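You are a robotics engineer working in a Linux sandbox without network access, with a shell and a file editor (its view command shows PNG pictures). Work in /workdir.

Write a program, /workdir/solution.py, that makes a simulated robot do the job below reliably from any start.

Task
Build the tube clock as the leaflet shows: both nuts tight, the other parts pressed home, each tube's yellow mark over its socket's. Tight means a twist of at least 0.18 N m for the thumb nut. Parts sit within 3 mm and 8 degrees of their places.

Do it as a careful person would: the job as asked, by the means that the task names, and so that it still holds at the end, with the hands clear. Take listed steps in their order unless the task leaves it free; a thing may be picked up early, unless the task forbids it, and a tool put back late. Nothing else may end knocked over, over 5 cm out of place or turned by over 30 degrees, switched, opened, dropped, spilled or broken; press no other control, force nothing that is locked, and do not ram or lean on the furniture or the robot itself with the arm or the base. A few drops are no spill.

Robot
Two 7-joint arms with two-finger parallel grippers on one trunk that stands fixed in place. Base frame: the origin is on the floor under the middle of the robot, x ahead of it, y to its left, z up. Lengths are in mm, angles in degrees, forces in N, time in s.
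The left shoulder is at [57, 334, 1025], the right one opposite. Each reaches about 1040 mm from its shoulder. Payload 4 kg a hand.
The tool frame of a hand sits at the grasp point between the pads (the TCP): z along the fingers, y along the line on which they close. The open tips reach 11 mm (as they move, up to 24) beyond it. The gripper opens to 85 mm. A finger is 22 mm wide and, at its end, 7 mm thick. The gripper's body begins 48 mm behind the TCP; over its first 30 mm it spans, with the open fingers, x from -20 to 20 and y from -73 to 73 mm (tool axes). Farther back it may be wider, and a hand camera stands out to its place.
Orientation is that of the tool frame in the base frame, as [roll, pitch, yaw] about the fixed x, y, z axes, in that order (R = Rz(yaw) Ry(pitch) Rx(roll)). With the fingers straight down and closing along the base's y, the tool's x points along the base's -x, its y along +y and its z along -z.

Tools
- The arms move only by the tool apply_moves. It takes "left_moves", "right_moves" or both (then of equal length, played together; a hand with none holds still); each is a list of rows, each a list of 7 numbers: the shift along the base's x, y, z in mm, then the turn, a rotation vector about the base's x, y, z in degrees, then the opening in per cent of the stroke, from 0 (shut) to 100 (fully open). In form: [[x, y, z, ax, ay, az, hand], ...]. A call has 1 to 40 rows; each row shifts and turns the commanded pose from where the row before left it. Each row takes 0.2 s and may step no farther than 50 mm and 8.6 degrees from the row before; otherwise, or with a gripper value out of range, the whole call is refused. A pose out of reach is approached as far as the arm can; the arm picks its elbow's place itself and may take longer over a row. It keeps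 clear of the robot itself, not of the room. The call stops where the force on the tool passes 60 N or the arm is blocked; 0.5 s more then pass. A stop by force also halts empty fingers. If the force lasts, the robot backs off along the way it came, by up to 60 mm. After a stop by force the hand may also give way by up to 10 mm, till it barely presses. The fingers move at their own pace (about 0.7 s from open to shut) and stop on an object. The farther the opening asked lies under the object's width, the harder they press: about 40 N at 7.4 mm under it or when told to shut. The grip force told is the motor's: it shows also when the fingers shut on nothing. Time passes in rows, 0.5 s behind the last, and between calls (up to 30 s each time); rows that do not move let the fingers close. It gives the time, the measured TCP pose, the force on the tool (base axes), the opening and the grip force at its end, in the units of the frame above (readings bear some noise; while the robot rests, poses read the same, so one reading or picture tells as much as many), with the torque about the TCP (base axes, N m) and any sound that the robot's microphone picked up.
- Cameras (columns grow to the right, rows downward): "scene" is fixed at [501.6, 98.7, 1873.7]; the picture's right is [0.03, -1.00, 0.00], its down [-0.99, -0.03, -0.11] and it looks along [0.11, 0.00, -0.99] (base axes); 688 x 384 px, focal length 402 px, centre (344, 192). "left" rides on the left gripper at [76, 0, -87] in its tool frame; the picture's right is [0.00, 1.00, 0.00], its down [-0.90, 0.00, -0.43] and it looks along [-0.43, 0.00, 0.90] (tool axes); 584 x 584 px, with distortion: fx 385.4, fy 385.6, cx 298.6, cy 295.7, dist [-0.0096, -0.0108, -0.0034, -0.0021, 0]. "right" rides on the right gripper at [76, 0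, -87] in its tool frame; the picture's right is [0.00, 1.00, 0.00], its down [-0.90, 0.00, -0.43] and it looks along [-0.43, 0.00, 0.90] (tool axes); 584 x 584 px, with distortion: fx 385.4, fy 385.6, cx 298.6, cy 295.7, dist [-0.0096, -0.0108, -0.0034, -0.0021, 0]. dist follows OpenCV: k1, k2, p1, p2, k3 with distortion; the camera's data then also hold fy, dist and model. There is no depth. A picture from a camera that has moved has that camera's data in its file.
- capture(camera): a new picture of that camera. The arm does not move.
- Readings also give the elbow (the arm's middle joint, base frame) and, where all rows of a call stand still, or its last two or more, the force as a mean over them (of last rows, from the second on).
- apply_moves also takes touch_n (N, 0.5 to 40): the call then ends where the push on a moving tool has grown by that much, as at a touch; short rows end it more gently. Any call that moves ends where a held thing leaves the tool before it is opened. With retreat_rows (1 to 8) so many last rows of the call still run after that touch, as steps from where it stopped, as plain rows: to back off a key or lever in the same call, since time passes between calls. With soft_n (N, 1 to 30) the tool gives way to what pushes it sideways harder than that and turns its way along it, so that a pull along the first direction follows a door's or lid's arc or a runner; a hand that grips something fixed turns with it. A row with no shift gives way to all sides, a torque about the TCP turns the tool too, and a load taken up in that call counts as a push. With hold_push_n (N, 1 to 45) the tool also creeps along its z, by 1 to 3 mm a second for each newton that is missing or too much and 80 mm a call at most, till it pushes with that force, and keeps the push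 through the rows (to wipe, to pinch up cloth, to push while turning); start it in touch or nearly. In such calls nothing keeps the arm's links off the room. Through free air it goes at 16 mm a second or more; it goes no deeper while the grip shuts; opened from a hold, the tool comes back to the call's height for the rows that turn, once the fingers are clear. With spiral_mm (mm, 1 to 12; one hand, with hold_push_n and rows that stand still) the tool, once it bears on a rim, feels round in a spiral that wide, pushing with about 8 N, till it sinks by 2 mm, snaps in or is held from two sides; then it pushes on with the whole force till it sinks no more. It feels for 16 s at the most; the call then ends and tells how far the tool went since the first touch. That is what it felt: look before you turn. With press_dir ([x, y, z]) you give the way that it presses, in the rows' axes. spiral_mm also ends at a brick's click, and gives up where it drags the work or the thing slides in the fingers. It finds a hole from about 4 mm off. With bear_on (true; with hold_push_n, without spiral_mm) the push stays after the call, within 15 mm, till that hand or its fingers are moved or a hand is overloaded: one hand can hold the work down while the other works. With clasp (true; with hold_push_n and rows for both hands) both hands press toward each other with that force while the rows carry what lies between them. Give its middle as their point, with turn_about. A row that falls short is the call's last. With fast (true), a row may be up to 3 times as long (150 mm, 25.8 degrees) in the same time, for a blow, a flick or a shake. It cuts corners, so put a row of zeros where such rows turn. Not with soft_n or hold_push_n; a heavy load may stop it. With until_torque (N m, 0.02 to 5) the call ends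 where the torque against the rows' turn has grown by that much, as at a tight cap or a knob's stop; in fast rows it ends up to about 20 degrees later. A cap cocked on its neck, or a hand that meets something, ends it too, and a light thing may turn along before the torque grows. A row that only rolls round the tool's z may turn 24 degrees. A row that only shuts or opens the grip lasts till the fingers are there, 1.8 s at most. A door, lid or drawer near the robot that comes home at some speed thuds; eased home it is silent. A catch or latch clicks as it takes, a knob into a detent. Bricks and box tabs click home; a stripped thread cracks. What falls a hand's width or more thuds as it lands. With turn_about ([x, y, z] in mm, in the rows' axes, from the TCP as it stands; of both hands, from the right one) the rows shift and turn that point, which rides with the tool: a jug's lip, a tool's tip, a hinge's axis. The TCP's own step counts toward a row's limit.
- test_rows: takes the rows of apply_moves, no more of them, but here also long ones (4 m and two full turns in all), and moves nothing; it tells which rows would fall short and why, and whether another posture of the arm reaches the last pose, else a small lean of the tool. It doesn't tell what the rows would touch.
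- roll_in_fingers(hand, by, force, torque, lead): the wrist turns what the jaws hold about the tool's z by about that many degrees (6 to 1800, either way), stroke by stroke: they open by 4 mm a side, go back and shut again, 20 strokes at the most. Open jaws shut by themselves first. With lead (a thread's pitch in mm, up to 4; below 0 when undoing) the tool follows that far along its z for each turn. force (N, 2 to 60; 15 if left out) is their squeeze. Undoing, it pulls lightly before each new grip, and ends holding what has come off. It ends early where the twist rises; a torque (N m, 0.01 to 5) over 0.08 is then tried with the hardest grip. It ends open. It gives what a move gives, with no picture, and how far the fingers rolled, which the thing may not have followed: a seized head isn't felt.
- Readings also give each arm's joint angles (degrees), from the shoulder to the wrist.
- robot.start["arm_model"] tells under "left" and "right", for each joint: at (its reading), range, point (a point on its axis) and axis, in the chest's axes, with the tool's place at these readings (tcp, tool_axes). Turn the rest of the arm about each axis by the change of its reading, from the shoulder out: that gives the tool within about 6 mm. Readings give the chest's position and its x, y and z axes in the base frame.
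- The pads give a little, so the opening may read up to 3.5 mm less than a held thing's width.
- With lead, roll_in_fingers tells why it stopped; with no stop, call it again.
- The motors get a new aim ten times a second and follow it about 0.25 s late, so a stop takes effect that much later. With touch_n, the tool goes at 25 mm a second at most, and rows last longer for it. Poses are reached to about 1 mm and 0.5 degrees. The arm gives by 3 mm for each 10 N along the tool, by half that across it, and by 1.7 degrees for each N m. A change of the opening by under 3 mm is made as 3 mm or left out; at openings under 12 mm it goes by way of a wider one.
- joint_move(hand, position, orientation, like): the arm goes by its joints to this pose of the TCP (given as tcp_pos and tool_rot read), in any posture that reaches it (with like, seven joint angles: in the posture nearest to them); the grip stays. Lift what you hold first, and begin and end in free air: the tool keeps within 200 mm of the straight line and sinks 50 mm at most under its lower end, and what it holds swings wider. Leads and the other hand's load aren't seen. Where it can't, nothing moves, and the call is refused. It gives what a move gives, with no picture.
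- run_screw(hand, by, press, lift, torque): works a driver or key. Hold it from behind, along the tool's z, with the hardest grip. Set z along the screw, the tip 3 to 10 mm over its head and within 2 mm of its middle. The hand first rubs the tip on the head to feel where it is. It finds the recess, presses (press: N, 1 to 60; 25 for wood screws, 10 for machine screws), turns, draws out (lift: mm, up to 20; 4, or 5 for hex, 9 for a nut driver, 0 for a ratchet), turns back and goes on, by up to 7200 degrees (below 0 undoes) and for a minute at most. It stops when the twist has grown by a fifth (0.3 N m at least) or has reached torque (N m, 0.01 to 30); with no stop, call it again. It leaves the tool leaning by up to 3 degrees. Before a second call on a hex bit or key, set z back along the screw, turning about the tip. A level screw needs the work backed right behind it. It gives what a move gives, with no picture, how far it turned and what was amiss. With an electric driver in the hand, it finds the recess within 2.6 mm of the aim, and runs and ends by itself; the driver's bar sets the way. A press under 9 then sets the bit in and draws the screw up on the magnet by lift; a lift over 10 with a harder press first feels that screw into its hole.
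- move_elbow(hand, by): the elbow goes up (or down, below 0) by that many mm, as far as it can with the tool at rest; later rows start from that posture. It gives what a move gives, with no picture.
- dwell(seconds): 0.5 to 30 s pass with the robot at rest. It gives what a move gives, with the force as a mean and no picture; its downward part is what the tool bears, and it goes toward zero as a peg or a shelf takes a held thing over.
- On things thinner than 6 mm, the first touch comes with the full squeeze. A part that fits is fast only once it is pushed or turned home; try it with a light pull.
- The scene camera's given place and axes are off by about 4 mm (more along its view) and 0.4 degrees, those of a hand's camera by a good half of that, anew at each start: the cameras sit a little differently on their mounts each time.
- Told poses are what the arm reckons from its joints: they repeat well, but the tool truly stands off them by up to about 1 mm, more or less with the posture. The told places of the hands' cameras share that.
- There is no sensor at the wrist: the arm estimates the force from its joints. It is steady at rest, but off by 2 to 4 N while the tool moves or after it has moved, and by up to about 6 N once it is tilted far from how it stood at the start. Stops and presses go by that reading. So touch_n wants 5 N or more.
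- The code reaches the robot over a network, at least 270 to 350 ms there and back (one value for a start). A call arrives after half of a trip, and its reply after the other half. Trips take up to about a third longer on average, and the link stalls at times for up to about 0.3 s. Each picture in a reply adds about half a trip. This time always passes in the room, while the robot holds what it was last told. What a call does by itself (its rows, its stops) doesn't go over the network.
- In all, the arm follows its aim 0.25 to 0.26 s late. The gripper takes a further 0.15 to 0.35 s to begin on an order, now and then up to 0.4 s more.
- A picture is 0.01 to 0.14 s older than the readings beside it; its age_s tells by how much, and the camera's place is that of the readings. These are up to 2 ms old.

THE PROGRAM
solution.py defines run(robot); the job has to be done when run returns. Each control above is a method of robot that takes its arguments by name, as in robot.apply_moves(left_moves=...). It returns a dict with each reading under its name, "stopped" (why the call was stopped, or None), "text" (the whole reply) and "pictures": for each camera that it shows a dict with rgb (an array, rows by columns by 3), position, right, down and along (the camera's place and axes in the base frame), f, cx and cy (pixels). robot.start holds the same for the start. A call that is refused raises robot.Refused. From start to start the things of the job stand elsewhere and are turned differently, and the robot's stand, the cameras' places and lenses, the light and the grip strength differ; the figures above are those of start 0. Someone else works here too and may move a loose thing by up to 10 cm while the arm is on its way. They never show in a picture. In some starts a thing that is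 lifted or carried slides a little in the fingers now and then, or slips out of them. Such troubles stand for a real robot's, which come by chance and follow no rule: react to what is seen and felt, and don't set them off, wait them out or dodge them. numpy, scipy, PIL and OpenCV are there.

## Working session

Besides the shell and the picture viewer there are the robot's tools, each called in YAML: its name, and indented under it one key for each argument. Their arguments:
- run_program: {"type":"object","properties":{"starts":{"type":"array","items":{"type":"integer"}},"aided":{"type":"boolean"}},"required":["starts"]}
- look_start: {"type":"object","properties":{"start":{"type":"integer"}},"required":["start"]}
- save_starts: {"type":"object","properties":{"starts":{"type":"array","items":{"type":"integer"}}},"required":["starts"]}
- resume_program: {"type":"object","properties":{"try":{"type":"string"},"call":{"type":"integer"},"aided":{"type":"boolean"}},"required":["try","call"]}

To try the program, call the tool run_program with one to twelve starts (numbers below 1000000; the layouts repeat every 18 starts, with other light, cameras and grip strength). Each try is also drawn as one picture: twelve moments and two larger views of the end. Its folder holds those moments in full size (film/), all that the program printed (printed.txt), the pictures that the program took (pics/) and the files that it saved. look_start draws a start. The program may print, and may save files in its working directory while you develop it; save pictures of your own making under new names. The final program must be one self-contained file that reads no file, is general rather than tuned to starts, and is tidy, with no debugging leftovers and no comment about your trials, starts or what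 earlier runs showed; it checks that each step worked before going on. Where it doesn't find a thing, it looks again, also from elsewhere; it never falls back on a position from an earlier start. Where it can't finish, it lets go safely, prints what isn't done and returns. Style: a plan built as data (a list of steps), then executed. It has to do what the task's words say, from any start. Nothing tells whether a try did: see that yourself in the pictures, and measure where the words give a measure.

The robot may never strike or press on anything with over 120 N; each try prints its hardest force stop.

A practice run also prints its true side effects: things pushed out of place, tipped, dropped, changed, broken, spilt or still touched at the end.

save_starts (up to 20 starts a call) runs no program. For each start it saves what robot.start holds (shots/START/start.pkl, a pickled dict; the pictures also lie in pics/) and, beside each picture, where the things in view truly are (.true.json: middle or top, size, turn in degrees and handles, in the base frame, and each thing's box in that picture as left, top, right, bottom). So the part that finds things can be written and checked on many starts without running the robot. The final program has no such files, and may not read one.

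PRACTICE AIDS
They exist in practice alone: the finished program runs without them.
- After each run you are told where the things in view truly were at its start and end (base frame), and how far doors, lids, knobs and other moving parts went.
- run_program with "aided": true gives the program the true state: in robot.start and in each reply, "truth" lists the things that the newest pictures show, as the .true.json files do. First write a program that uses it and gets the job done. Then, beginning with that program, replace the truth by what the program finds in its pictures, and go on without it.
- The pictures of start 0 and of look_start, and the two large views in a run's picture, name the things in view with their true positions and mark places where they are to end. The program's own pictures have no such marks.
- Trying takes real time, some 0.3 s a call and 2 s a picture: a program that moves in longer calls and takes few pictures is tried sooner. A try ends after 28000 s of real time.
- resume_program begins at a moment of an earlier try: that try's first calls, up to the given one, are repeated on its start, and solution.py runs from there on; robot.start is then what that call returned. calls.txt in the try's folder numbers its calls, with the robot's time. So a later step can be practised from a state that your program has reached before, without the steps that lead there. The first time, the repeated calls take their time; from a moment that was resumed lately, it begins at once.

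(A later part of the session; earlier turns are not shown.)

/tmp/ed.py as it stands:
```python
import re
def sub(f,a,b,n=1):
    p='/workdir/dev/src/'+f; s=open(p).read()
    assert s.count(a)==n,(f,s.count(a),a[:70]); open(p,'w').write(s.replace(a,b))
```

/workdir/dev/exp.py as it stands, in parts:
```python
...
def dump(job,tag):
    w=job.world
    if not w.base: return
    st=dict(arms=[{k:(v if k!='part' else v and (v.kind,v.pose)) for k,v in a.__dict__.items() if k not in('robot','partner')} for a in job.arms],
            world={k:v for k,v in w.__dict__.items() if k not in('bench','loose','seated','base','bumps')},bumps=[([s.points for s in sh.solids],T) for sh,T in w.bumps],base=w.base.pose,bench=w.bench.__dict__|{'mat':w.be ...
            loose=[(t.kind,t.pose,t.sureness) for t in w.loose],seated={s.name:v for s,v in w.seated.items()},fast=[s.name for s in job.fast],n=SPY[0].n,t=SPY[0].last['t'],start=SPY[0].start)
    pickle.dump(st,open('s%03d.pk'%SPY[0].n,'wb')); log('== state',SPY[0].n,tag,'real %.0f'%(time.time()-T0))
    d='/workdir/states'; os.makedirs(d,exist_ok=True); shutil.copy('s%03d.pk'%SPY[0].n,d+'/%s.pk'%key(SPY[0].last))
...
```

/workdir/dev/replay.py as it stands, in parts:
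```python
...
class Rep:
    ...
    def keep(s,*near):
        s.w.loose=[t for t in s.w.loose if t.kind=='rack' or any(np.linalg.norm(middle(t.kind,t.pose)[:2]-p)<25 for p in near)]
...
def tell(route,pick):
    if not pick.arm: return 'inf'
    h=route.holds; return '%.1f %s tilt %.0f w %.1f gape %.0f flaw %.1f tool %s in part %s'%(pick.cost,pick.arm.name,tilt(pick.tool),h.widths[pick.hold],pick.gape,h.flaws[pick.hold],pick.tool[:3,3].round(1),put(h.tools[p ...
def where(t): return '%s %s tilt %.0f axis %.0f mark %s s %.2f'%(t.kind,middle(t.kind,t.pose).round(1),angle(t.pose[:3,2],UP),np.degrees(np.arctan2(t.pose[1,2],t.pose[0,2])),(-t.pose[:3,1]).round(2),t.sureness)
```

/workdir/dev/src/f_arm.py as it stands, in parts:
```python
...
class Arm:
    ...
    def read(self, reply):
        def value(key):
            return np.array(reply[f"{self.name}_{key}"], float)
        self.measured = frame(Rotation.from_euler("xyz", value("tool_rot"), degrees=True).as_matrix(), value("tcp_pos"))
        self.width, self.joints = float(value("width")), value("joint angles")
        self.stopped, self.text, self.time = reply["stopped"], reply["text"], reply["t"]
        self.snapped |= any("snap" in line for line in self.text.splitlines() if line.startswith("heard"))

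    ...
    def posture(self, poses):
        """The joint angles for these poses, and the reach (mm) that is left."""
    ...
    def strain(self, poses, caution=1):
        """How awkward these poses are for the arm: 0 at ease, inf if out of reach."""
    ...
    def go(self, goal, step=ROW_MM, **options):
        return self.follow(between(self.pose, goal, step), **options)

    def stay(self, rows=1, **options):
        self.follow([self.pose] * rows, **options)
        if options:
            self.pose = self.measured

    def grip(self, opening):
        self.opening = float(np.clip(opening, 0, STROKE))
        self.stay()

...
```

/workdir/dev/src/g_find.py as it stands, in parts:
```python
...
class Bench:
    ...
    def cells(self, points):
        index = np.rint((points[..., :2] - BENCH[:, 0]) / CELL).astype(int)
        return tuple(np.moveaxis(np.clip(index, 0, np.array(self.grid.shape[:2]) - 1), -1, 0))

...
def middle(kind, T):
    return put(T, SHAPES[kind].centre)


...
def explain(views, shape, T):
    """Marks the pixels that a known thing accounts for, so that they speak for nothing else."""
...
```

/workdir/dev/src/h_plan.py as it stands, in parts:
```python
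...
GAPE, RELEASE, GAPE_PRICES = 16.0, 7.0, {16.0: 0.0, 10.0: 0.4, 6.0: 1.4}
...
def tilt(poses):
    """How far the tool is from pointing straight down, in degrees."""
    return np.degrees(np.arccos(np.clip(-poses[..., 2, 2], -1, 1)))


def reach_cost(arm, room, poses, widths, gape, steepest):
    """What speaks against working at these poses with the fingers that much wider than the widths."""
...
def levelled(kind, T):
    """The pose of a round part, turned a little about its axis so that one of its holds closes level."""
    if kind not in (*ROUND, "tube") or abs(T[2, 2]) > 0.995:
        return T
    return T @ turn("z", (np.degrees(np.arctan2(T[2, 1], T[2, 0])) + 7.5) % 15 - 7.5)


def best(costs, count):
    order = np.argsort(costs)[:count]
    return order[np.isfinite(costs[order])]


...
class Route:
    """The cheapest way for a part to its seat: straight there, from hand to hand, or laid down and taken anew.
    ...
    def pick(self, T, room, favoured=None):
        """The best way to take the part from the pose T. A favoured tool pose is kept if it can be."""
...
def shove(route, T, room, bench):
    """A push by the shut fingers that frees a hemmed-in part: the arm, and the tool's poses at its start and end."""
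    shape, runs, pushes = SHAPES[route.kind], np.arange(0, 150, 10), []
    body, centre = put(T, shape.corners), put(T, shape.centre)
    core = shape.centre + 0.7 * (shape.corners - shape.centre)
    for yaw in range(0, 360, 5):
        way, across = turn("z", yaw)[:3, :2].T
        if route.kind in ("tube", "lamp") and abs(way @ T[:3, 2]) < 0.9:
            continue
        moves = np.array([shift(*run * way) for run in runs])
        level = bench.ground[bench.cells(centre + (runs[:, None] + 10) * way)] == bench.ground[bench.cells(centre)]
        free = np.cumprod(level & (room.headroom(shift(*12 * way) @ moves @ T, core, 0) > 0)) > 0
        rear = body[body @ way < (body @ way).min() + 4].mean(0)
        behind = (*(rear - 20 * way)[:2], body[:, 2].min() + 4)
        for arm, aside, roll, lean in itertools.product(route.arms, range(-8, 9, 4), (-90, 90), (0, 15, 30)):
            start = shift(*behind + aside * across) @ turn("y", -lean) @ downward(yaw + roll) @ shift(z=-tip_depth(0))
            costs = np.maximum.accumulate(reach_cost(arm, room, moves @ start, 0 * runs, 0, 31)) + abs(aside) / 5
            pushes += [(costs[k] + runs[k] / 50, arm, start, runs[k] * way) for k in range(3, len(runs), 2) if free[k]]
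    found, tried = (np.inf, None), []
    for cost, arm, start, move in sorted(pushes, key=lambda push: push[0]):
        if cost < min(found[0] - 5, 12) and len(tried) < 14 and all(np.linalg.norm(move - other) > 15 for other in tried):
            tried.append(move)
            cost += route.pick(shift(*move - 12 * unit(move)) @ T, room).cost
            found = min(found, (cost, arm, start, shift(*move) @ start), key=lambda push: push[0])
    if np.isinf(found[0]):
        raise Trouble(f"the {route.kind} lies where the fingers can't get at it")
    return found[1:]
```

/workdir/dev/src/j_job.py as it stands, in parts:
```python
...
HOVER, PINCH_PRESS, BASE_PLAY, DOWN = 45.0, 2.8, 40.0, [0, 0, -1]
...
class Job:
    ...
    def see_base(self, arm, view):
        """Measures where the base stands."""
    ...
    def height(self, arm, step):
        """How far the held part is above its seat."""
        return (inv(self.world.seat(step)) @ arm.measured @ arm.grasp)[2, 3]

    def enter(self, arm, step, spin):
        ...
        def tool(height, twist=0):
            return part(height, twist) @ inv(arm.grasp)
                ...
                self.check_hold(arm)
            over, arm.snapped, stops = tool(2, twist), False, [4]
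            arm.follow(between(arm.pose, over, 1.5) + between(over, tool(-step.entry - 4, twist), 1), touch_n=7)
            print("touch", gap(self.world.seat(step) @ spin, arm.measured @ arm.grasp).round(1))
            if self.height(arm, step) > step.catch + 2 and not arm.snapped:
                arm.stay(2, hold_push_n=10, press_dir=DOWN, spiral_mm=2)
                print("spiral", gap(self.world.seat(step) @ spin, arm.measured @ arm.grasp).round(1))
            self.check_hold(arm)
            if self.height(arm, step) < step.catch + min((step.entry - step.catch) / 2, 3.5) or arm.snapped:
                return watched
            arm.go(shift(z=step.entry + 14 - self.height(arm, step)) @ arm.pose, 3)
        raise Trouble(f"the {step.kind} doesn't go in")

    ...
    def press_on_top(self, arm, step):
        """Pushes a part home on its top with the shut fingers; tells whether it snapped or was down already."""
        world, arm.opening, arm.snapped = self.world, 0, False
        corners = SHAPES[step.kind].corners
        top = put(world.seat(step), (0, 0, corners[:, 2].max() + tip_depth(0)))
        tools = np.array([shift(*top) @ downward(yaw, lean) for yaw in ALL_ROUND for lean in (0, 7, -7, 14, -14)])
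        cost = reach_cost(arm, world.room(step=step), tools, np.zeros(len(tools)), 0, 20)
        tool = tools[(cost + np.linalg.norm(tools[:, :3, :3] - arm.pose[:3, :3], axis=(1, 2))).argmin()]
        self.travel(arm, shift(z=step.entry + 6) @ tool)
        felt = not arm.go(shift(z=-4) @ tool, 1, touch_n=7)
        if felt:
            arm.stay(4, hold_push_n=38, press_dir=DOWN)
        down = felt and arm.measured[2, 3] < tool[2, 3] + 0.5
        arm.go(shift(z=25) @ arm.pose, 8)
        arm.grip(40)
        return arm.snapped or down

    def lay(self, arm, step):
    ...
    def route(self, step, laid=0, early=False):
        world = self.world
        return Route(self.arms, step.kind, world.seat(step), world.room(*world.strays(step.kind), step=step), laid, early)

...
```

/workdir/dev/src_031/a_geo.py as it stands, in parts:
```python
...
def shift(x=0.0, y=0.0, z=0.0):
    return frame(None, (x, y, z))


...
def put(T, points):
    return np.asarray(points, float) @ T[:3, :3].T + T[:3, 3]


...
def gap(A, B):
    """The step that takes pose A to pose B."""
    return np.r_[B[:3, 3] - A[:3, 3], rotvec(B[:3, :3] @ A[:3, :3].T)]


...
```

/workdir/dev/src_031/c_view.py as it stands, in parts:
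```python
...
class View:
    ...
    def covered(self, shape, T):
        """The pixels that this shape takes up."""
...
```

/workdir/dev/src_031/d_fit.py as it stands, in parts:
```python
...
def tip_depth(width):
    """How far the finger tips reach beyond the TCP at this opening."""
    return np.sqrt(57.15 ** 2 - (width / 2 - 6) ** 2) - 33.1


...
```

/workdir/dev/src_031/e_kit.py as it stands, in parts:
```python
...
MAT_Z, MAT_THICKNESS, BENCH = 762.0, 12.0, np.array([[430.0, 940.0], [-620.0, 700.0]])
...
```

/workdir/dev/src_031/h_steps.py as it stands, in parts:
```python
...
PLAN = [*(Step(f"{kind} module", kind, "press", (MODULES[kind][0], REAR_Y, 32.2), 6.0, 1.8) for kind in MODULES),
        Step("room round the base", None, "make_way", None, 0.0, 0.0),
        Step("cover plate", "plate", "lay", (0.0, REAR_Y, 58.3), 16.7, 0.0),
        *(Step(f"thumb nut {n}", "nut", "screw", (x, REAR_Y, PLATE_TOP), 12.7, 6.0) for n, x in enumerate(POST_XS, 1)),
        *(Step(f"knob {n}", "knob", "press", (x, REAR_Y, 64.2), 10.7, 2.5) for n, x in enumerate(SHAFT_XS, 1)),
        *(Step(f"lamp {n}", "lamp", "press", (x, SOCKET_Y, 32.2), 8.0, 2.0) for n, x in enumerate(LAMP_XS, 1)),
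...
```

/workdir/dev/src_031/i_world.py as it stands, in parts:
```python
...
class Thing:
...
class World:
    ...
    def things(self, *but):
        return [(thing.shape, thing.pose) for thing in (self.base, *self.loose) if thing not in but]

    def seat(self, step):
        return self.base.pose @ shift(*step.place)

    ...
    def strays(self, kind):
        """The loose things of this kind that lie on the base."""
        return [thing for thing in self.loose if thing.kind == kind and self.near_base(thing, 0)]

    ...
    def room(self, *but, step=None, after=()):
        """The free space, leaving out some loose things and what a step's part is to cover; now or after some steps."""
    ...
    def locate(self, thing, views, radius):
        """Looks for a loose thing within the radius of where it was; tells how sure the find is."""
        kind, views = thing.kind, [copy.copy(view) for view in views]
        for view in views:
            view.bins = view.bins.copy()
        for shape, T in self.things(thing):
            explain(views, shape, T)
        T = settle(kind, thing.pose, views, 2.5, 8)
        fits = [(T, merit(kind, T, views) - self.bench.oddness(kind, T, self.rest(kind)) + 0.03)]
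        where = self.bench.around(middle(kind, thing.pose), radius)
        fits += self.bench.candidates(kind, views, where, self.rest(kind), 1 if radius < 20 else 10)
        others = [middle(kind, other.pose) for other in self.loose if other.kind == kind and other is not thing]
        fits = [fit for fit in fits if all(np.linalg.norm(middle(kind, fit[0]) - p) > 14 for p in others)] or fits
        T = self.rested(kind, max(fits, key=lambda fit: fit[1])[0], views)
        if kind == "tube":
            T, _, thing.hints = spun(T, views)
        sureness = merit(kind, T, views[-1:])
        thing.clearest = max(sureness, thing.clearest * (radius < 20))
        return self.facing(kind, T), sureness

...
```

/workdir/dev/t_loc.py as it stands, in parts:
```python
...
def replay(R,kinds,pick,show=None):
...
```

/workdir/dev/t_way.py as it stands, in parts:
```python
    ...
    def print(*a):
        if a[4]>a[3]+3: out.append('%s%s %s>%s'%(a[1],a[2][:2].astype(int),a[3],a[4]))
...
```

```bash
cd /workdir && grep -h -B6 -A7 "hold_push_n=32" runs/031_start59/log.txt | grep -v "^--" | cut -c1-200 | sed -n 1,75p
```

```text
  base 53 [-0.2 -0.2 -0.1  0. ] 0.77 [713.1  49.6 762. ] []
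  watch 54 [ 0.5 -0.8 -1.  -0.  -0.2 -0. ]
  grasp [53, 54] [-0.  -0.   0.1  0.1  0.2  0.2] 0.52 err [ 0.5 -0.7 -0.2] tilt 1/0 yaw -90.0/-90 1s
55 apply l touch_n=7 [738.7, 113.2, 821.9] F [0.4, -0.8, 1.4] M [0.15, -0.33, 0.24] w 24.1 32 J [32, 25, -31, 86, -100] t 128
    > stopped in row 15 (left hand): TOUCH
  # touch [-0.4  0.   2.4 -0.   0.2 -0.1]
56 apply l hold_push_n=32 press_dir=[0, 0, -1] [738.9, 113.3, 820.6] F [-7.4, 4.2, 26.2] M [0.3, 0.08, 0.2] w 24.1 32 J [32, 26, -31, 85, -100] t 130
    > heard: snap
  # pushed 1.1
57 apply l [738.9, 113.1, 820.5] F [1.1, 0.4, 0.1] w 31.2 0 J [32, 26, -30, 86, -100] t 132
58 apply l [737.8, 113.4, 824.2] F [1.3, 0.7, -0.6] w 31.2 0 J [32, 26, -30, 86, -100] t 134
  base 59 [ 0.  -0.1 -0.  -0.1] 0.67 [713.1  49.4 761.9] []
  watch 60 [ 0.5 -0.8 -1.  -0.  -0.1 -0.1]
  # confirm [-0.   0.1  0.6  0.4  0.2 -0.2] 0.85 True
  base 147 [ 0.3 -0.1 -0.2 -0. ] 0.71 [713.3  49.7 761.9] []
  watch 148 [ 0.6 -0.5 -1.3 -0.  -0.1 -0.1]
  grasp [147, 148] [-0.1 -0.1  0.1  0.1 -0.1 -0.1] 0.56 err [ 0.3 -0.2  0.4] tilt 0/0 yaw -90.0/-90 1s
149 apply l touch_n=7 [738.8, 51.7, 822.6] F [0.4, 0.3, 0.6] M [0.11, -0.06, 0.25] w 27.9 32 J [20, 21, -27, 85, -105] t 312
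    > stopped in row 14 (left hand): TOUCH
  # touch [-0.4 -0.2  2.4 -0.1 -0.1  0.1]
150 apply l hold_push_n=32 press_dir=[0, 0, -1] [738.9, 51.8, 821.4] F [-10.4, 5.5, 25.8] M [0.16, 0.15, 0.05] w 27.9 31 J [20, 21, -27, 84, -104] t 313
    > heard: snap
  # pushed 1.2
151 apply l [738.8, 51.8, 821.4] F [0.7, 0.4, -0.4] w 35.6 0 J [20, 22, -27, 84, -104] t 316
152 apply l [738.1, 51.5, 823.6] F [0.2, 0.2, -0.9] w 35.6 0 J [20, 20, -26, 86, -105] t 318
  base 153 [-0.1  0.1  0.1 -0. ] 0.64 [713.3  49.8 762. ] []
  watch 154 [ 0.6 -0.2 -1.2 -0.1 -0.  -0.1]
  # confirm [-0.1  0.1  0.8 -0.   0.1 -0.3] 0.78 True
  base 244 [ 0.2  0.1  0.1 -0. ] 0.55 [712.3  50.5 762.6] []
  watch 245 [-0.6  1.5  0.1 -0.2  0.1  0.1]
  grasp [244, 245] [ 0.1 -0.  -0.1  0.1  0.3  0. ] 0.68 err [-0.2  0.9  1.4] tilt 1/0 yaw -90.0/-90 0s
246 apply r touch_n=7 [738.6, -18.1, 822.5] F [-1.1, 0.7, 2.6] M [-0.24, -0.01, -0.02] w 20.0 32 J [-23, 20, 8, 81, -111] t 516
    > stopped in row 14 (right hand): TOUCH
  # touch [ 0.4 -0.   1.3 -0.2 -0.1  0.3]
247 apply r hold_push_n=32 press_dir=[0, 0, -1] [738.5, -18.3, 821.2] F [-12.6, -5.5, 26.0] M [0.06, 0.23, -0.19] w 20.0 32 J [-23, 21, 8, 80, -111] t 518
    > heard: snap
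  # pushed 0.0
248 apply r [738.5, -18.3, 821.2] F [-1.7, 0.3, 1.1] w 27.2 0 J [-23, 22, 8, 80, -111] t 520
249 apply r [738.4, -17.7, 829.3] F [-0.9, 0.7, 0.7] w 27.2 0 J [-22, 20, 8, 82, -111] t 522
  base 250 [ 0.1 -0.  -0.   0. ] 0.53 [712.4  50.5 762.6] []
  watch 251 [-0.5  1.4 -0.1 -0.2  0.1  0.1]
  # confirm [ 0.2  0.2  0.6  0.4 -0.1  0.4] 0.56 True
  base 366 [-0.2 -0.2 -0.  -0. ] 0.75 [683.4  48.9 762.2] []
  watch 367 [-0.1  0.8  1.5  0.1  0.2 -0.1]
  grasp [366, 367] [-0.3  0.   0.6 -0.1  0.5 -0. ] 0.59 err [-0.7  0.5  0.8] tilt 0/1 0s
368 apply r touch_n=7 [705.6, 78.8, 854.6] F [-1.3, 0.4, 3.1] M [-0.15, -0.05, 0.08] w 21.6 32 J [-6, 35, 11, 67, -23] t 1113
    > stopped in row 19 (right hand): TOUCH
  # touch [ 1.1  0.3  0.9 -0.3 -0.4  0.3]
369 apply r hold_push_n=32 press_dir=[0, 0, -1] [706.6, 78.6, 851.0] F [-6.9, -4.0, 22.5] M [-0.16, 0.08, 0.08] w 21.6 31 J [-6, 37, 11, 65, -23] t 1115
    > heard: snap
  # pushed -2.6
370 apply r [706.6, 78.6, 850.9] F [-0.9, -0.3, 1.4] w 27.6 0 J [-6, 36, 11, 65, -23] t 1117
371 apply r [704.9, 78.4, 857.9] F [-1.7, 0.3, 0.8] w 27.6 0 J [-6, 35, 11, 67, -23] t 1118
  base 372 [ 0.  -0.1  0.   0. ] 0.73 [683.4  48.8 762.2] []
  watch 373 [-1.5  0.2  0.3 -0.1  0.1  0.1]
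  # confirm [ 0.2  0.1  0.2  0.3 -0.1  0.1] 0.65 True
391 apply r touch_n=10 [707.8, 16.9, 868.1] F [-2.4, 0.5, 1.5] M [-0.19, -0.27, -0.08] w 21.6 32 J [-8, 30, 8, 78, 0] t 1157
  base 392 [ 0.1 -0.1 -0.  -0. ] 0.91 [683.6  49.  762.3] []
  watch 393 [-1.6  0.1 -0.6 -0.1  0.2  0.1]
  grasp [392, 393] [ 0.2 -0.  -0.4 -0.  -0.1  0. ] 0.85 err [-1.7  0.1  0.2] tilt 0/0 1s
394 apply r touch_n=7 [708.3, 16.7, 853.7] F [-3.3, -0.9, 7.0] M [-0.08, 0.11, 0.05] w 21.6 32 J [-8, 31, 8, 76, -1] t 1164
  # touch [ 0.9  0.1  0.9  0.1 -0.1 -0.2]
395 apply r hold_push_n=32 press_dir=[0, 0, -1] [708.9, 16.7, 850.3] F [-8.2, -4.2, 26.0] M [-0.29, 0.25, -0.05] w 21.6 32 J [-8, 32, 8, 74, -1] t 1166
    > heard: snap
  # pushed -2.5
396 apply r [708.8, 16.7, 850.1] F [-0.2, -0.6, 1.5] w 27.6 0 J [-8, 32, 8, 74, -1] t 1168
397 apply r [708.8, 16.9, 854.2] F [-1.3, 0.7, -0.7] w 27.6 0 J [-8, 30, 7, 77, -1] t 1170
  base 398 [-0.1  0.   0.2 -0. ] 0.79 [683.5  49.1 762.4] []
  watch 399 [-1.7  0.1 -0.3 -0.1  0.2  0.1]
  # confirm [-0.4 -0.1 -0.1  0.6  1.3 -0. ] 0.72 True
  base 419 [-0.   0.1 -0.1  0. ] 0.83 [685.3  48.8 762. ] []
  watch 420 [ 1.3 -0.6 -2.   0.2  0.1 -0.1]
  grasp [419, 420] [-0.1  0.1 -0.3 -0.  -0.6 -0. ] 0.7 err [ 0.4  0.1 -0. ] tilt 1/0 1s
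421 apply l touch_n=7 [654.2, 91.9, 838.1] F [-1.2, 0.6, 1.7] M [0.1, -0.58, 0.48] w 12.3 32 J [26, 58, -24, 69, -108] t 1219
    > stopped in row 16 (left hand): TOUCH
```

```bash
cd /workdir && cp -r dev/src dev/src_032 && cat > /tmp/e1.py <<'EOF'
exec(open('/tmp/ed.py').read())
sub('j_job.py','''        felt = not arm.go(shift(z=-4) @ tool, 1, touch_n=7)
        if felt:
            arm.stay(4, hold_push_n=38, press_dir=DOWN)
        down = felt and arm.measured[2, 3] < tool[2, 3] + 0.5
        arm.go(shift(z=25) @ arm.pose, 8)
        arm.grip(40)
        return arm.snapped or down
''','''        felt = not arm.go(shift(z=-12) @ tool, 1, touch_n=7)
        if felt:
            arm.stay(5, hold_push_n=38, press_dir=DOWN)
        down = felt and abs(arm.measured[2, 3] - tool[2, 3]) < 3
        arm.go(shift(z=40) @ arm.pose, 8)
        arm.grip(40)
        arm.pose = arm.measured
        return arm.snapped or down
''')
sub('j_job.py','''            if self.height(arm, step) < step.catch + min((step.entry - step.catch) / 2, 3.5) or arm.snapped:
                return watched
''','''            if self.height(arm, step) < (step.entry if arm.snapped else step.catch + min((step.entry - step.catch) / 2, 3.5)):
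                return watched
''')
sub('i_world.py','''        kind, views = thing.kind, [copy.copy(view) for view in views]
        for view in views:
            view.bins = view.bins.copy()
        for shape, T in self.things(thing):
            explain(views, shape, T)
''','''        kind, plain, views = thing.kind, views, [copy.copy(view) for view in views]
        for view in views:
            view.bins = view.bins.copy()
        for shape, T in self.things(thing):
            explain(views, shape, T)
        for view, original in zip(views, plain) if thing in self.strays(kind) and thing.pose[2, 3] > MAT_Z + 25 else ():
            view.bins = np.where(view.covered(thing.shape, thing.pose), original.bins, view.bins)
''')
EOF
python3 /tmp/e1.py
cat > /tmp/r72.py <<'EOF'
exec(open('/workdir/dev/replay.py').read())
r=Rep('032_start72',7); w=r.w; print([s.name for s in w.seated]); print([where(t) for t in w.loose if t.kind=='knob'])
step=PLAN[7]; print(step.name)
w.loose=[t for t in w.loose if t.kind in('rack','tube','lamp')]
vs=[r.view(292),r.view(294)]
class A: part=None
r.job.see_base(A,vs[0]); print(w.base.pose[:3,3])
for st in (PLAN[7],PLAN[8],PLAN[9],PLAN[11],PLAN[13]):
    t=Thing(st.kind,w.seat(st),0.0); w.loose.append(t)
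    for rad in (8,135):
        T,s=w.locate(t,vs,rad); print(st.name,rad,gap(t.pose,T).round(1),round(s,2))
    w.loose.remove(t)
EOF
python3 /tmp/r72.py
```

```text
['driver module', 'timer module', 'power module', 'cover plate', 'thumb nut 1', 'thumb nut 2']
['knob [ 532.5 -236.1  771.1] tilt 0 axis 94 mark [-0.09 -1.    0.01] s 1.09', 'knob [ 593.4 -111.1  771.7] tilt 1 axis 54 mark [ 0.15 -0.99  0.01] s 1.02']
knob 1
[662.92  49.18 761.85]
knob 1 8 [ 0.2  0.1 -0.3 -0.   0.  12.1] 0.61
knob 1 135 [ 0.2  0.1 -0.3 -0.   0.  12.1] 0.61
knob 2 8 [ 18.4  -7.4   8.9   5.1 -58.3 -47.1] 0.24
knob 2 135 [  0.3  62.2  -0.6  -0.    0.2 130. ] 0.41
lamp 1 8 [ 0.2 12.9  2.7 11.8 22.9 -5.4] 0.23
lamp 1 135 [-79.9  97.8 -32.   -0.    0.1  87.1] 0.43
tube 1 8 [ 32.9   7.5   4.3  -4.7 -81.9   5.8] 0.26
tube 1 135 [-157.4  -25.6  -18.2  109.4  -40.6  112.3] 0.1
tube 3 8 [-21.7  19.3   6.9  92.7 -30.6 102.3] -0.03
tube 3 135 [-169.2    8.4   -7.6 -107.7   55.5  -72.6] 0.53
```

```bash
cd /workdir && python3 dev/caps.py 032_start77 1700 2060 5 330 && cat dev/caps.py
```

```text
338 338
646 1702.4 703_right.png [633.6, 107.4, 948.7]
647 1703.3 704_left.png [479.3, 208.7, 906.2]
652 1715.1 709_right.png [633.3, 108.1, 959.9]
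653 1715.9 710_left.png [479.3, 208.6, 906.2]
657 1732.9 714_left.png [816.1, 205.0, 986.2]
659 1736.1 716_left.png [848.1, 173.8, 984.2]
668 1758.3 725_left.png [805.6, 151.2, 1009.0]
670 1760.9 727_left.png [803.6, 239.1, 1010.2]
672 1767.7 729_left.png [795.2, 474.0, 980.9]
674 1773.2 731_left.png [786.4, 448.0, 976.2]
676 1777.9 733_left.png [766.0, 500.0, 980.4]
682 1790.4 740_left.png [766.1, 499.4, 916.8]
686 1802.6 744_left.png [649.8, -30.7, 1042.3]
687 1803.2 745_right.png [723.7, -221.7, 939.0]
693 1812.9 751_right.png [718.9, -173.5, 932.8]
694 1813.5 752_left.png [653.1, 5.0, 1084.4]
700 1828.1 758_right.png [635.1, -74.6, 914.7]
701 1828.6 759_left.png [613.9, 204.7, 1019.2]
707 1837.9 765_left.png [618.1, 154.8, 1016.3]
708 1838.4 766_right.png [635.1, -129.7, 914.1]
713 1856.1 771_left.png [614.5, -92.0, 961.9]
714 1856.9 772_right.png [450.4, -227.2, 916.5]
719 1875.3 777_left.png [601.0, -77.6, 966.9]
720 1876.2 778_right.png [453.1, -227.1, 916.8]
722 1879.3 780_left.png [601.7, -78.0, 951.8]
723 1880.2 781_right.png [453.1, -227.1, 916.8]
725 1883.3 784_left.png [603.8, -78.1, 946.4]
726 1884.2 785_right.png [453.1, -227.1, 916.8]
731 1895.8 790_left.png [602.4, -78.3, 958.8]
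732 1896.8 791_right.png [453.1, -227.1, 916.8]
735 1909.3 794_left.png [803.6, 151.1, 1011.4]
737 1911.9 796_left.png [804.7, 238.1, 1009.1]
739 1919.9 798_left.png [839.6, 181.7, 984.0]
741 1923.9 800_left.png [859.1, 123.3, 946.1]
743 1928.1 802_left.png [804.6, 149.6, 1009.5]
745 1930.7 804_left.png [804.9, 238.7, 1010.1]
747 1938.1 806_left.png [809.8, 210.5, 980.5]
749 1942.3 808_left.png [831.2, 148.4, 962.4]
759 1966.5 818_left.png [806.5, 151.9, 1010.1]
761 1969.2 820_left.png [804.6, 238.2, 1007.9]
763 1978.7 822_left.png [820.8, 171.2, 992.1]
765 1982.6 825_left.png [846.9, 194.3, 934.5]
767 1986.9 827_left.png [803.7, 148.7, 1010.1]
769 1988.8 829_left.png [804.1, 239.2, 1010.2]
775 2006.9 835_left.png [805.2, 149.0, 1010.8]
777 2009.5 837_left.png [804.8, 237.4, 1009.4]
782 2023.3 842_left.png [805.7, 151.1, 1010.3]
784 2025.4 844_left.png [805.9, 239.4, 1009.8]
786 2032.5 846_left.png [805.2, 150.0, 1010.3]
788 2034.5 848_left.png [804.6, 239.5, 1009.8]
794 2050.7 854_left.png [805.0, 148.3, 1010.9]
796 2052.9 856_left.png [804.0, 239.0, 1010.1]
"""caps.py RUN t0 t1 [cols size]: montage of the pictures taken between two robot times"""
import sys,glob,os,json,cv2,numpy as np
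def caps(R):
    R='/workdir/runs/'+R
    calls=[l.split() for l in open(R+'/calls.txt')]
    cs=[(int(c[0]),float(c[1])) for c in calls if c[3]=='capture']
    ps=sorted((p for p in glob.glob(R+'/pics/*.png') if not os.path.basename(p).startswith('000')),key=lambda p:int(os.path.basename(p).split('_')[0]))
    return [(n,t,p) for (n,t),p in zip(cs,ps)],len(cs),len(ps)
if __name__=='__main__':
    L,a,b=caps(sys.argv[1]); print(a,b)
    if ',' in sys.argv[2]: want=[int(x) for x in sys.argv[2].split(',') if x]; L=[x for x in L if x[0] in want]; rest=sys.argv[3:]
    else: L=[x for x in L if float(sys.argv[2])<=x[1]<=float(sys.argv[3])]; rest=sys.argv[4:]
    cols,size=(int(x) for x in rest[:2]) if rest else (4,330)
    box=[int(x) for x in rest[2].split(',')] if len(rest)>2 else (0,0,584,584)
    ims=[]
    for n,t,p in L:
        im=cv2.imread(p)[box[1]:box[3],box[0]:box[2]]; im=cv2.resize(im,(size,size*im.shape[0]//im.shape[1]),interpolation=cv2.INTER_CUBIC if size>im.shape[1] else cv2.INTER_AREA)
        cv2.putText(im,'%d %.0fs %s'%(n,t,os.path.basename(p)[:-4]),(3,14),0,0.45,(0,255,255)); ims.append(im)
        print(n,t,os.path.basename(p),json.load(open(p[:-3]+'json'))['position'])
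    ims+=[ims[0]*0]*(-len(ims)%cols)
    cv2.imwrite('/workdir/pics/a.png',np.vstack([np.hstack(ims[i:i+cols]) for i in range(0,len(ims),cols)]))
```

View /workdir/pics/a.png

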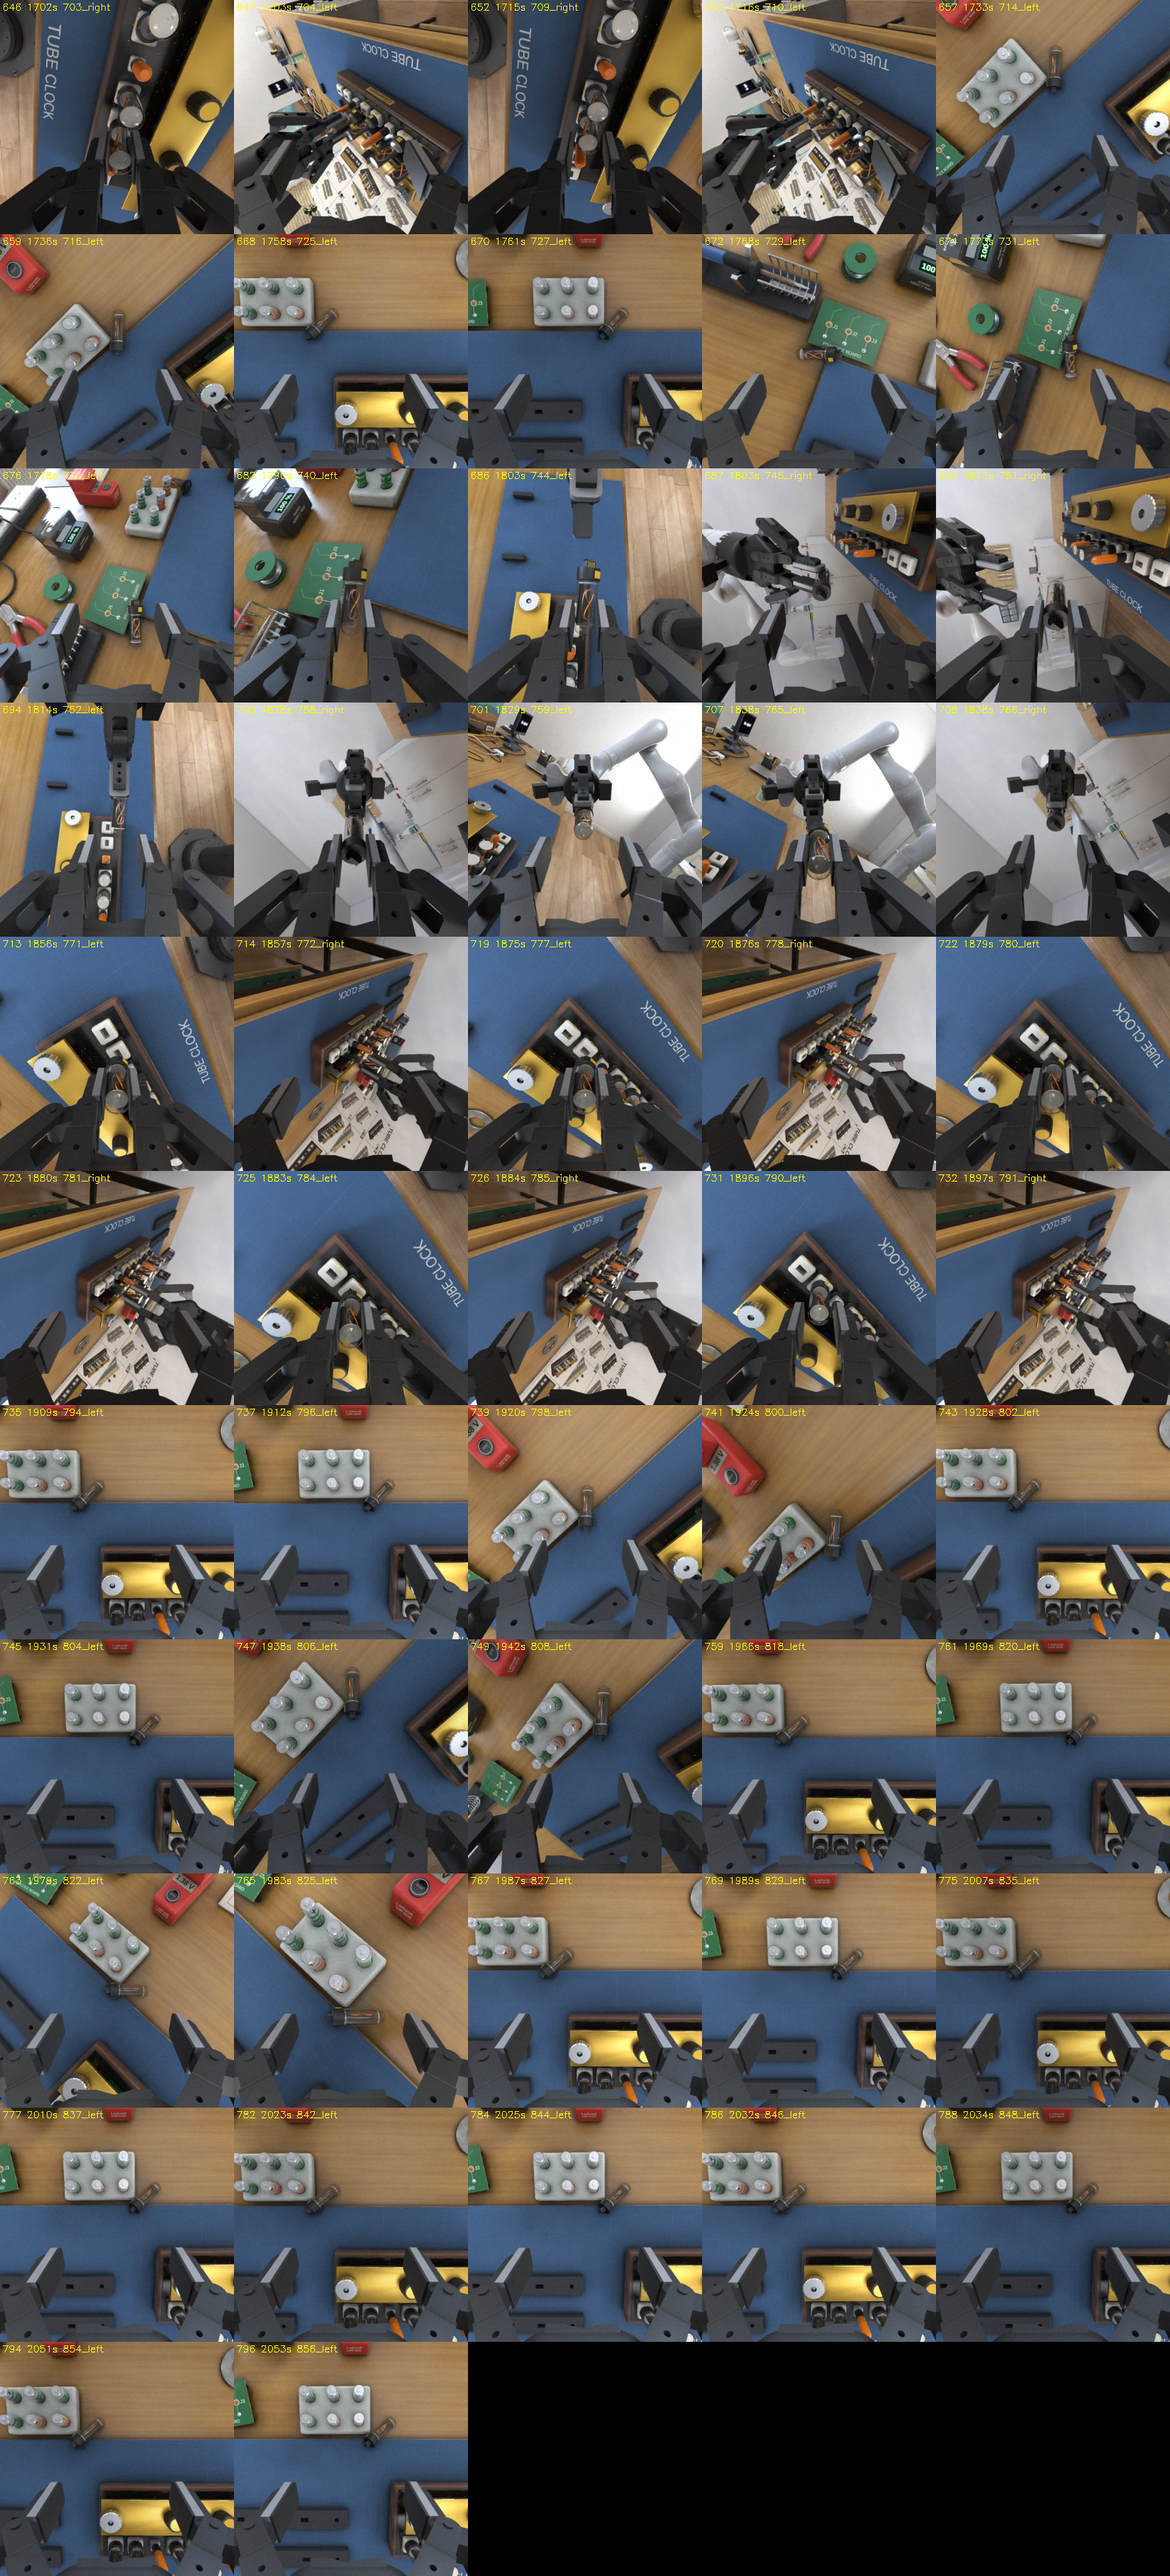

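```bash
cd /workdir && cat > /tmp/e2.py <<'EOF'
exec(open('/tmp/ed.py').read())
sub('h_plan.py','''        rear = body[body @ way < (body @ way).min() + 4].mean(0)
        behind = (*(rear - 20 * way)[:2], body[:, 2].min() + 4)
''','''        rear = body[body @ way < (body @ way).min() + 4].mean(0)
        behind = (*(rear - 20 * way)[:2], max(body[:, 2].min(), bench.ground[bench.cells(rear - 20 * way)] - 1) + 4)
''')
EOF
python3 /tmp/e2.py
cat > /tmp/r77.py <<'EOF'
exec(open('/workdir/dev/replay.py').read())
r=Rep('032_start77',16); r.keep((822,196)); t=r.thing((822,196)); w=r.w; route=r.job.route(PLAN[16]); print(where(t)); pick=route.pick(t.pose,w.room(t)); print(tell(route,pick))
print(w.base.pose[:3,3])
for group,rad in (([657,659],8),([668,670],135),([735,737],135),([739,741],8),([743,745],135),([747,749],8),([759,761],135),([763,765],8),([767,769],135),([775,777],135),([782,784],135)):
    vs=[]
    for n in group:
        vs.append(r.view(n,85 if rad>8 else 63))
        if rad>8 and len(vs)<2: continue
        t.pose,t.sureness=w.locate(t,vs[-3:],rad); pick=route.pick(t.pose,w.room(t),pick.tool if rad==8 else None); print(n,where(t),'\n     ',tell(route,pick))
    if rad>8:
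        try:
            t0=time.time(); arm,a,b=shove(route,t.pose,w.room(t),w.bench); print('   shove',arm.name,put(a,(0,0,tip_depth(0))).round(1),'tilt %.0f'%tilt(a),(b-a)[:3,3].round(1),'%.0fs'%(time.time()-t0))
        except Trouble as e: print('   ',e)
EOF
python3 /tmp/r77.py
```

```text
tube [822.3 194.2 772.1] tilt 95 axis -48 mark [ 0.7   0.66 -0.27] s 0.72
20.3 left tilt 30 w 70.0 gape 16 flaw 4.0 tool [821.7 191.9 785.2] in part [ 0.7 -6.4 35. ]
[713.29  49.97 761.61]
657 tube [824.4 195.3 765.1] tilt 103 axis -44 mark [ 0.61  0.73 -0.31] s 0.77 
      26.5 left tilt 35 w 20.2 gape 16 flaw 0.0 tool [807.2 217.  785.7] in part [-2.5  0.  20.5]
659 tube [824.2 194.7 763.8] tilt 103 axis -46 mark [ 0.62  0.71 -0.32] s 0.84 
      27.4 left tilt 17 w 20.2 gape 16 flaw 1.8 tool [802.1 217.  789.1] in part [-2.9 -0.8 10.7]
670 tube [826.4 194.  771.2] tilt 93 axis -42 mark [-0.01  0.07 -1.  ] s 0.60 
      24.6 left tilt 30 w 20.2 gape 16 flaw 0.0 tool [810.5 213.7 787.8] in part [-1.3 -5.  21. ]
   shove left [790.1 233.8 765.1] tilt 15 [ 17.2 -24.6   0. ] 1s
737 tube [824.4 194.7 768.5] tilt 102 axis -46 mark [ 0.71  0.71 -0.06] s 0.65 
      23.1 left tilt 33 w 20.2 gape 16 flaw 0.0 tool [804.8 214.5 789. ] in part [-2.5  0.  20.5]
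   shove left [792.5 237.  765. ] tilt 15 [ 21.1 -45.3   0. ] 1s
739 tube [824.5 194.3 768.4] tilt 102 axis -47 mark [ 0.71  0.7  -0.12] s 0.78 
      23.1 left tilt 33 w 20.2 gape 16 flaw 0.0 tool [805.2 214.4 788.9] in part [-2.5  0.  20.5]
741 tube [824.7 194.9 767.5] tilt 110 axis -44 mark [ 0.65  0.74 -0.16] s 1.04 
      23.3 left tilt 10 w 20.2 gape 10 flaw 0.2 tool [804.8 214.1 794. ] in part [-5.  -1.3 12. ]
745 tube [824.7 194.9 763.9] tilt 104 axis -44 mark [ 0.64  0.74 -0.18] s 0.75 
      29.1 left tilt 31 w 20.2 gape 16 flaw 2.1 tool [798.7 219.3 787.9] in part [-2.4 -0.6 11.5]
   shove left [792.1 236.1 765. ] tilt 15 [ 12.7 -27.2   0. ] 2s
747 tube [824.6 195.  763.7] tilt 103 axis -45 mark [ 0.64  0.73 -0.25] s 0.78 
      27.3 left tilt 17 w 20.2 gape 16 flaw 1.8 tool [802.1 217.  789. ] in part [-2.9 -0.8 10.7]
749 tube [824.3 194.8 765. ] tilt 103 axis -46 mark [ 0.65  0.71 -0.28] s 0.95 
      25.8 left tilt 35 w 20.2 gape 16 flaw 0.0 tool [807.6 217.2 785.5] in part [-2.5  0.  20.5]
761 tube [825.6 193.4 772.9] tilt 97 axis -47 mark [ 0.71  0.69 -0.14] s 0.55 
      22.5 left tilt 23 w 20.2 gape 16 flaw 0.0 tool [803.6 216.5 790.8] in part [-6.7 -1.8 13. ]
   shove left [795.5 237.  765.1] tilt 15 [ 17.1 -47.    0. ] 1s
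763 tube [825.6 194.3 767.6] tilt 97 axis -47 mark [ 0.69  0.69 -0.22] s 0.82 
      24.3 left tilt 23 w 20.2 gape 16 flaw 1.8 tool [802.4 218.5 789.9] in part [-2.9 -0.8 10.7]
765 tube [824.6 193.9 766.2] tilt 108 axis -47 mark [0.76 0.64 0.12] s 0.80 
      23.2 left tilt 27 w 20.2 gape 16 flaw 0.5 tool [804.4 215.5 791.1] in part [-2.5  0.  16. ]
769 tube [824.7 194.2 766.4] tilt 108 axis -48 mark [0.74 0.67 0.02] s 0.69 
      23.1 left tilt 27 w 20.2 gape 16 flaw 0.5 tool [804.5 216.  791.2] in part [-2.5  0.  16. ]
    the tube lies where the fingers can't get at it
777 tube [824.5 194.1 765.6] tilt 107 axis -47 mark [ 0.29  0.58 -0.76] s 0.60 
      23.2 left tilt 28 w 20.2 gape 16 flaw 0.5 tool [803.9 216.1 790.2] in part [-1.2 -2.1 16. ]
   shove left [792.2 235.2 765. ] tilt 15 [ 25.  -43.3   0. ] 1s
784 tube [824.6 194.3 765. ] tilt 106 axis -47 mark [ 0.29  0.57 -0.76] s 0.50 
      23.2 left tilt 29 w 20.2 gape 16 flaw 0.5 tool [803.8 216.5 789.1] in part [-1.2 -2.1 16. ]
    the tube lies where the fingers can't get at it
```

```bash
cd /workdir && cat > /tmp/r77b.py <<'EOF'
exec(open('/workdir/dev/replay.py').read())
r=Rep('032_start77',16); r.keep((822,196)); t=r.thing((822,196)); w=r.w; route=r.job.route(PLAN[16])
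vs=[r.view(735),r.view(737)]; t.pose,t.sureness=w.locate(t,vs,135); vs=[r.view(739,63),r.view(741,63)]; t.pose,t.sureness=w.locate(t,vs,8); print(where(t))
room=w.room(t); h=route.holds; poses=levelled('tube',t.pose)@h.tools; arm=r.arms['left']
tips=np.array([put(T,(0,0,tip_depth(x))) for T,x in zip(h.tools,h.widths)])
st=arm.strain(poses); c=np.array([reach_cost(arm,room,poses,h.widths,g,62)+p for g,p in GAPE_PRICES.items()]).min(0)+6*np.abs(poses[:,2,1])
for wd in np.unique(h.widths):
    s=np.flatnonzero(h.widths==wd); o=s[best((c+h.flaws)[s],4)]
    print('w',wd,len(s),'reachable',np.isfinite(st[s]).sum(),'finite',np.isfinite(c[s]).sum())
    for k in o: print('   c %.1f strain %.1f tilt %.0f flaw %.1f onward %.1f'%(c[k],st[k],tilt(poses[k]),h.flaws[k],route.onward[arm][k]),tips[k].round(1),poses[k][:3,3].round(),'spare %.0f'%arm.posture(poses[k])[1])
i0,j0=w.bench.cells(np.array([760,130.])); i1,j1=w.bench.cells(np.array([900,330.]))
M=np.hstack([np.clip((room.maps[k][i0:i1,j0:j1]-745)*3,0,255)[::-1,::-1] for k in('known','all')]).astype(np.uint8); M=cv2.applyColorMap(cv2.resize(M,None,fx=5,fy=5,interpolation=0),cv2.COLORMAP_JET)
for p in put(t.pose,t.shape.corners):
    for off in (0,(j1-j0)*5): cv2.circle(M,(int((330-p[1])*2.5)+off,int((900-p[0])*2.5)),1,(255,255,255))
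cv2.imwrite('/workdir/pics/a.png',M)
EOF
python3 /tmp/r77b.py
```

```text
tube [824.7 194.9 767.6] tilt 110 axis -45 mark [ 0.65  0.74 -0.16] s 1.03
w 6.0 12 reachable 0 finite 0
w 11.0 16 reachable 6 finite 0
w 18.0 6384 reachable 328 finite 8
   c 21.5 strain 0.3 tilt 28 flaw 0.8 onward inf [-2.5  0.  50.5] [830. 195. 781.] spare 20
   c 21.5 strain 0.3 tilt 28 flaw 0.8 onward inf [-2.5  0.  50.5] [830. 195. 781.] spare 20
   c 22.5 strain 0.3 tilt 28 flaw 0.2 onward inf [-4.2  0.  52.2] [830. 194. 779.] spare 20
   c 22.5 strain 0.3 tilt 28 flaw 0.2 onward inf [-4.2  0.  52.2] [830. 194. 779.] spare 20
w 20.2 4752 reachable 734 finite 76
   c 18.5 strain 0.3 tilt 10 flaw 0.2 onward inf [-5.  -1.3 12. ] [805. 214. 794.] spare 20
   c 18.8 strain 0.6 tilt 10 flaw 0.2 onward inf [-5.  -1.3 12. ] [805. 214. 794.] spare 20
   c 18.6 strain 0.0 tilt 25 flaw 0.8 onward inf [-4.1 -1.1 13.2] [802. 217. 793.] spare 84
   c 19.5 strain 0.5 tilt 40 flaw 0.0 onward inf [-1.7 -0.5 21. ] [804. 215. 789.] spare 133
w 70.0 288 reachable 24 finite 0
```

View /workdir/pics/a.png

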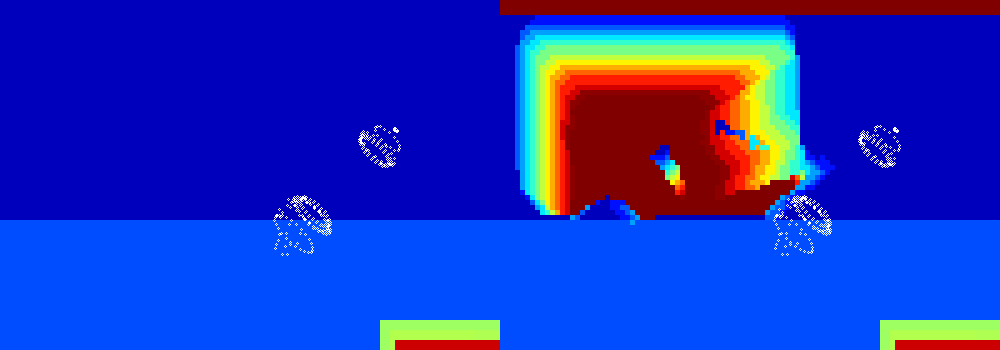

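```bash
cd /workdir && cat > /tmp/r77c.py <<'EOF'
exec(open('/workdir/dev/replay.py').read())
r=Rep('032_start77',16); r.keep((822,196)); t=r.thing((822,196)); w=r.w; route=r.job.route(PLAN[16])
P=[]
for group in ([668,670],[735,737],[743,745],[759,761],[767,769],[775,777],[782,784],[786,788],[794,796]):
    t.pose,t.sureness=w.locate(t,[r.view(n) for n in group],135); P.append(t.pose); print(group,where(t))
pickle.dump(P,open('/tmp/p77.pk','wb'))
op=Route.pick
def pk(s,T,room,*a):
    p=op(s,T,room,*a); print('      ',middle('tube',T).round(),tell(s,p)); return p
Route.pick=pk
for T in (P[4],P[6]):
    try: arm,a,b=shove(route,T,w.room(t),w.bench); print('   shove',arm.name,put(a,(0,0,tip_depth(0))).round(1),'tilt %.0f'%tilt(a),(b-a)[:3,3].round(1))
    except Trouble as e: print('   ',e)
EOF
python3 /tmp/r77c.py
```

```text
[668, 670] tube [826.4 194.  771.2] tilt 93 axis -42 mark [-0.01  0.07 -1.  ] s 0.60
[735, 737] tube [826.7 193.7 770.2] tilt 96 axis -44 mark [ 0.62  0.7  -0.34] s 0.54
[743, 745] tube [826.  194.2 770.5] tilt 93 axis -43 mark [ 0.53  0.61 -0.59] s 0.47
[759, 761] tube [826.9 194.6 766.8] tilt 101 axis -44 mark [ 0.69  0.72 -0.05] s 0.41
[767, 769] tube [824.8 194.  763.4] tilt 103 axis -48 mark [ 0.67  0.69 -0.26] s 0.75
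[775, 777] tube [824.5 193.2 762.2] tilt 97 axis -50 mark [ 0.67  0.63 -0.38] s 0.49
[782, 784] tube [823.9 193.5 758.4] tilt 89 axis -50 mark [ 0.7   0.59 -0.41] s 0.50
[786, 788] tube [825.1 194.  762.5] tilt 100 axis -45 mark [-0.07  0.19 -0.98] s 0.52
[794, 796] tube [823.7 194.3 764.5] tilt 111 axis -47 mark [-0.    0.46 -0.89] s 0.73
       [831. 177. 763.] 20.7 left tilt 17 w 18.0 gape 10 flaw 1.0 tool [835.2 172.  780.1] in part [-2.9 -0.8 49.8]
       [838. 158. 763.] 16.5 left tilt 17 w 18.0 gape 10 flaw 0.0 tool [838.3 157.3 777.4] in part [-6.7 -1.8 45. ]
   shove left [795.2 237.5 765. ] tilt 15 [ 17.1 -47.    0. ]
    the tube lies where the fingers can't get at it
```

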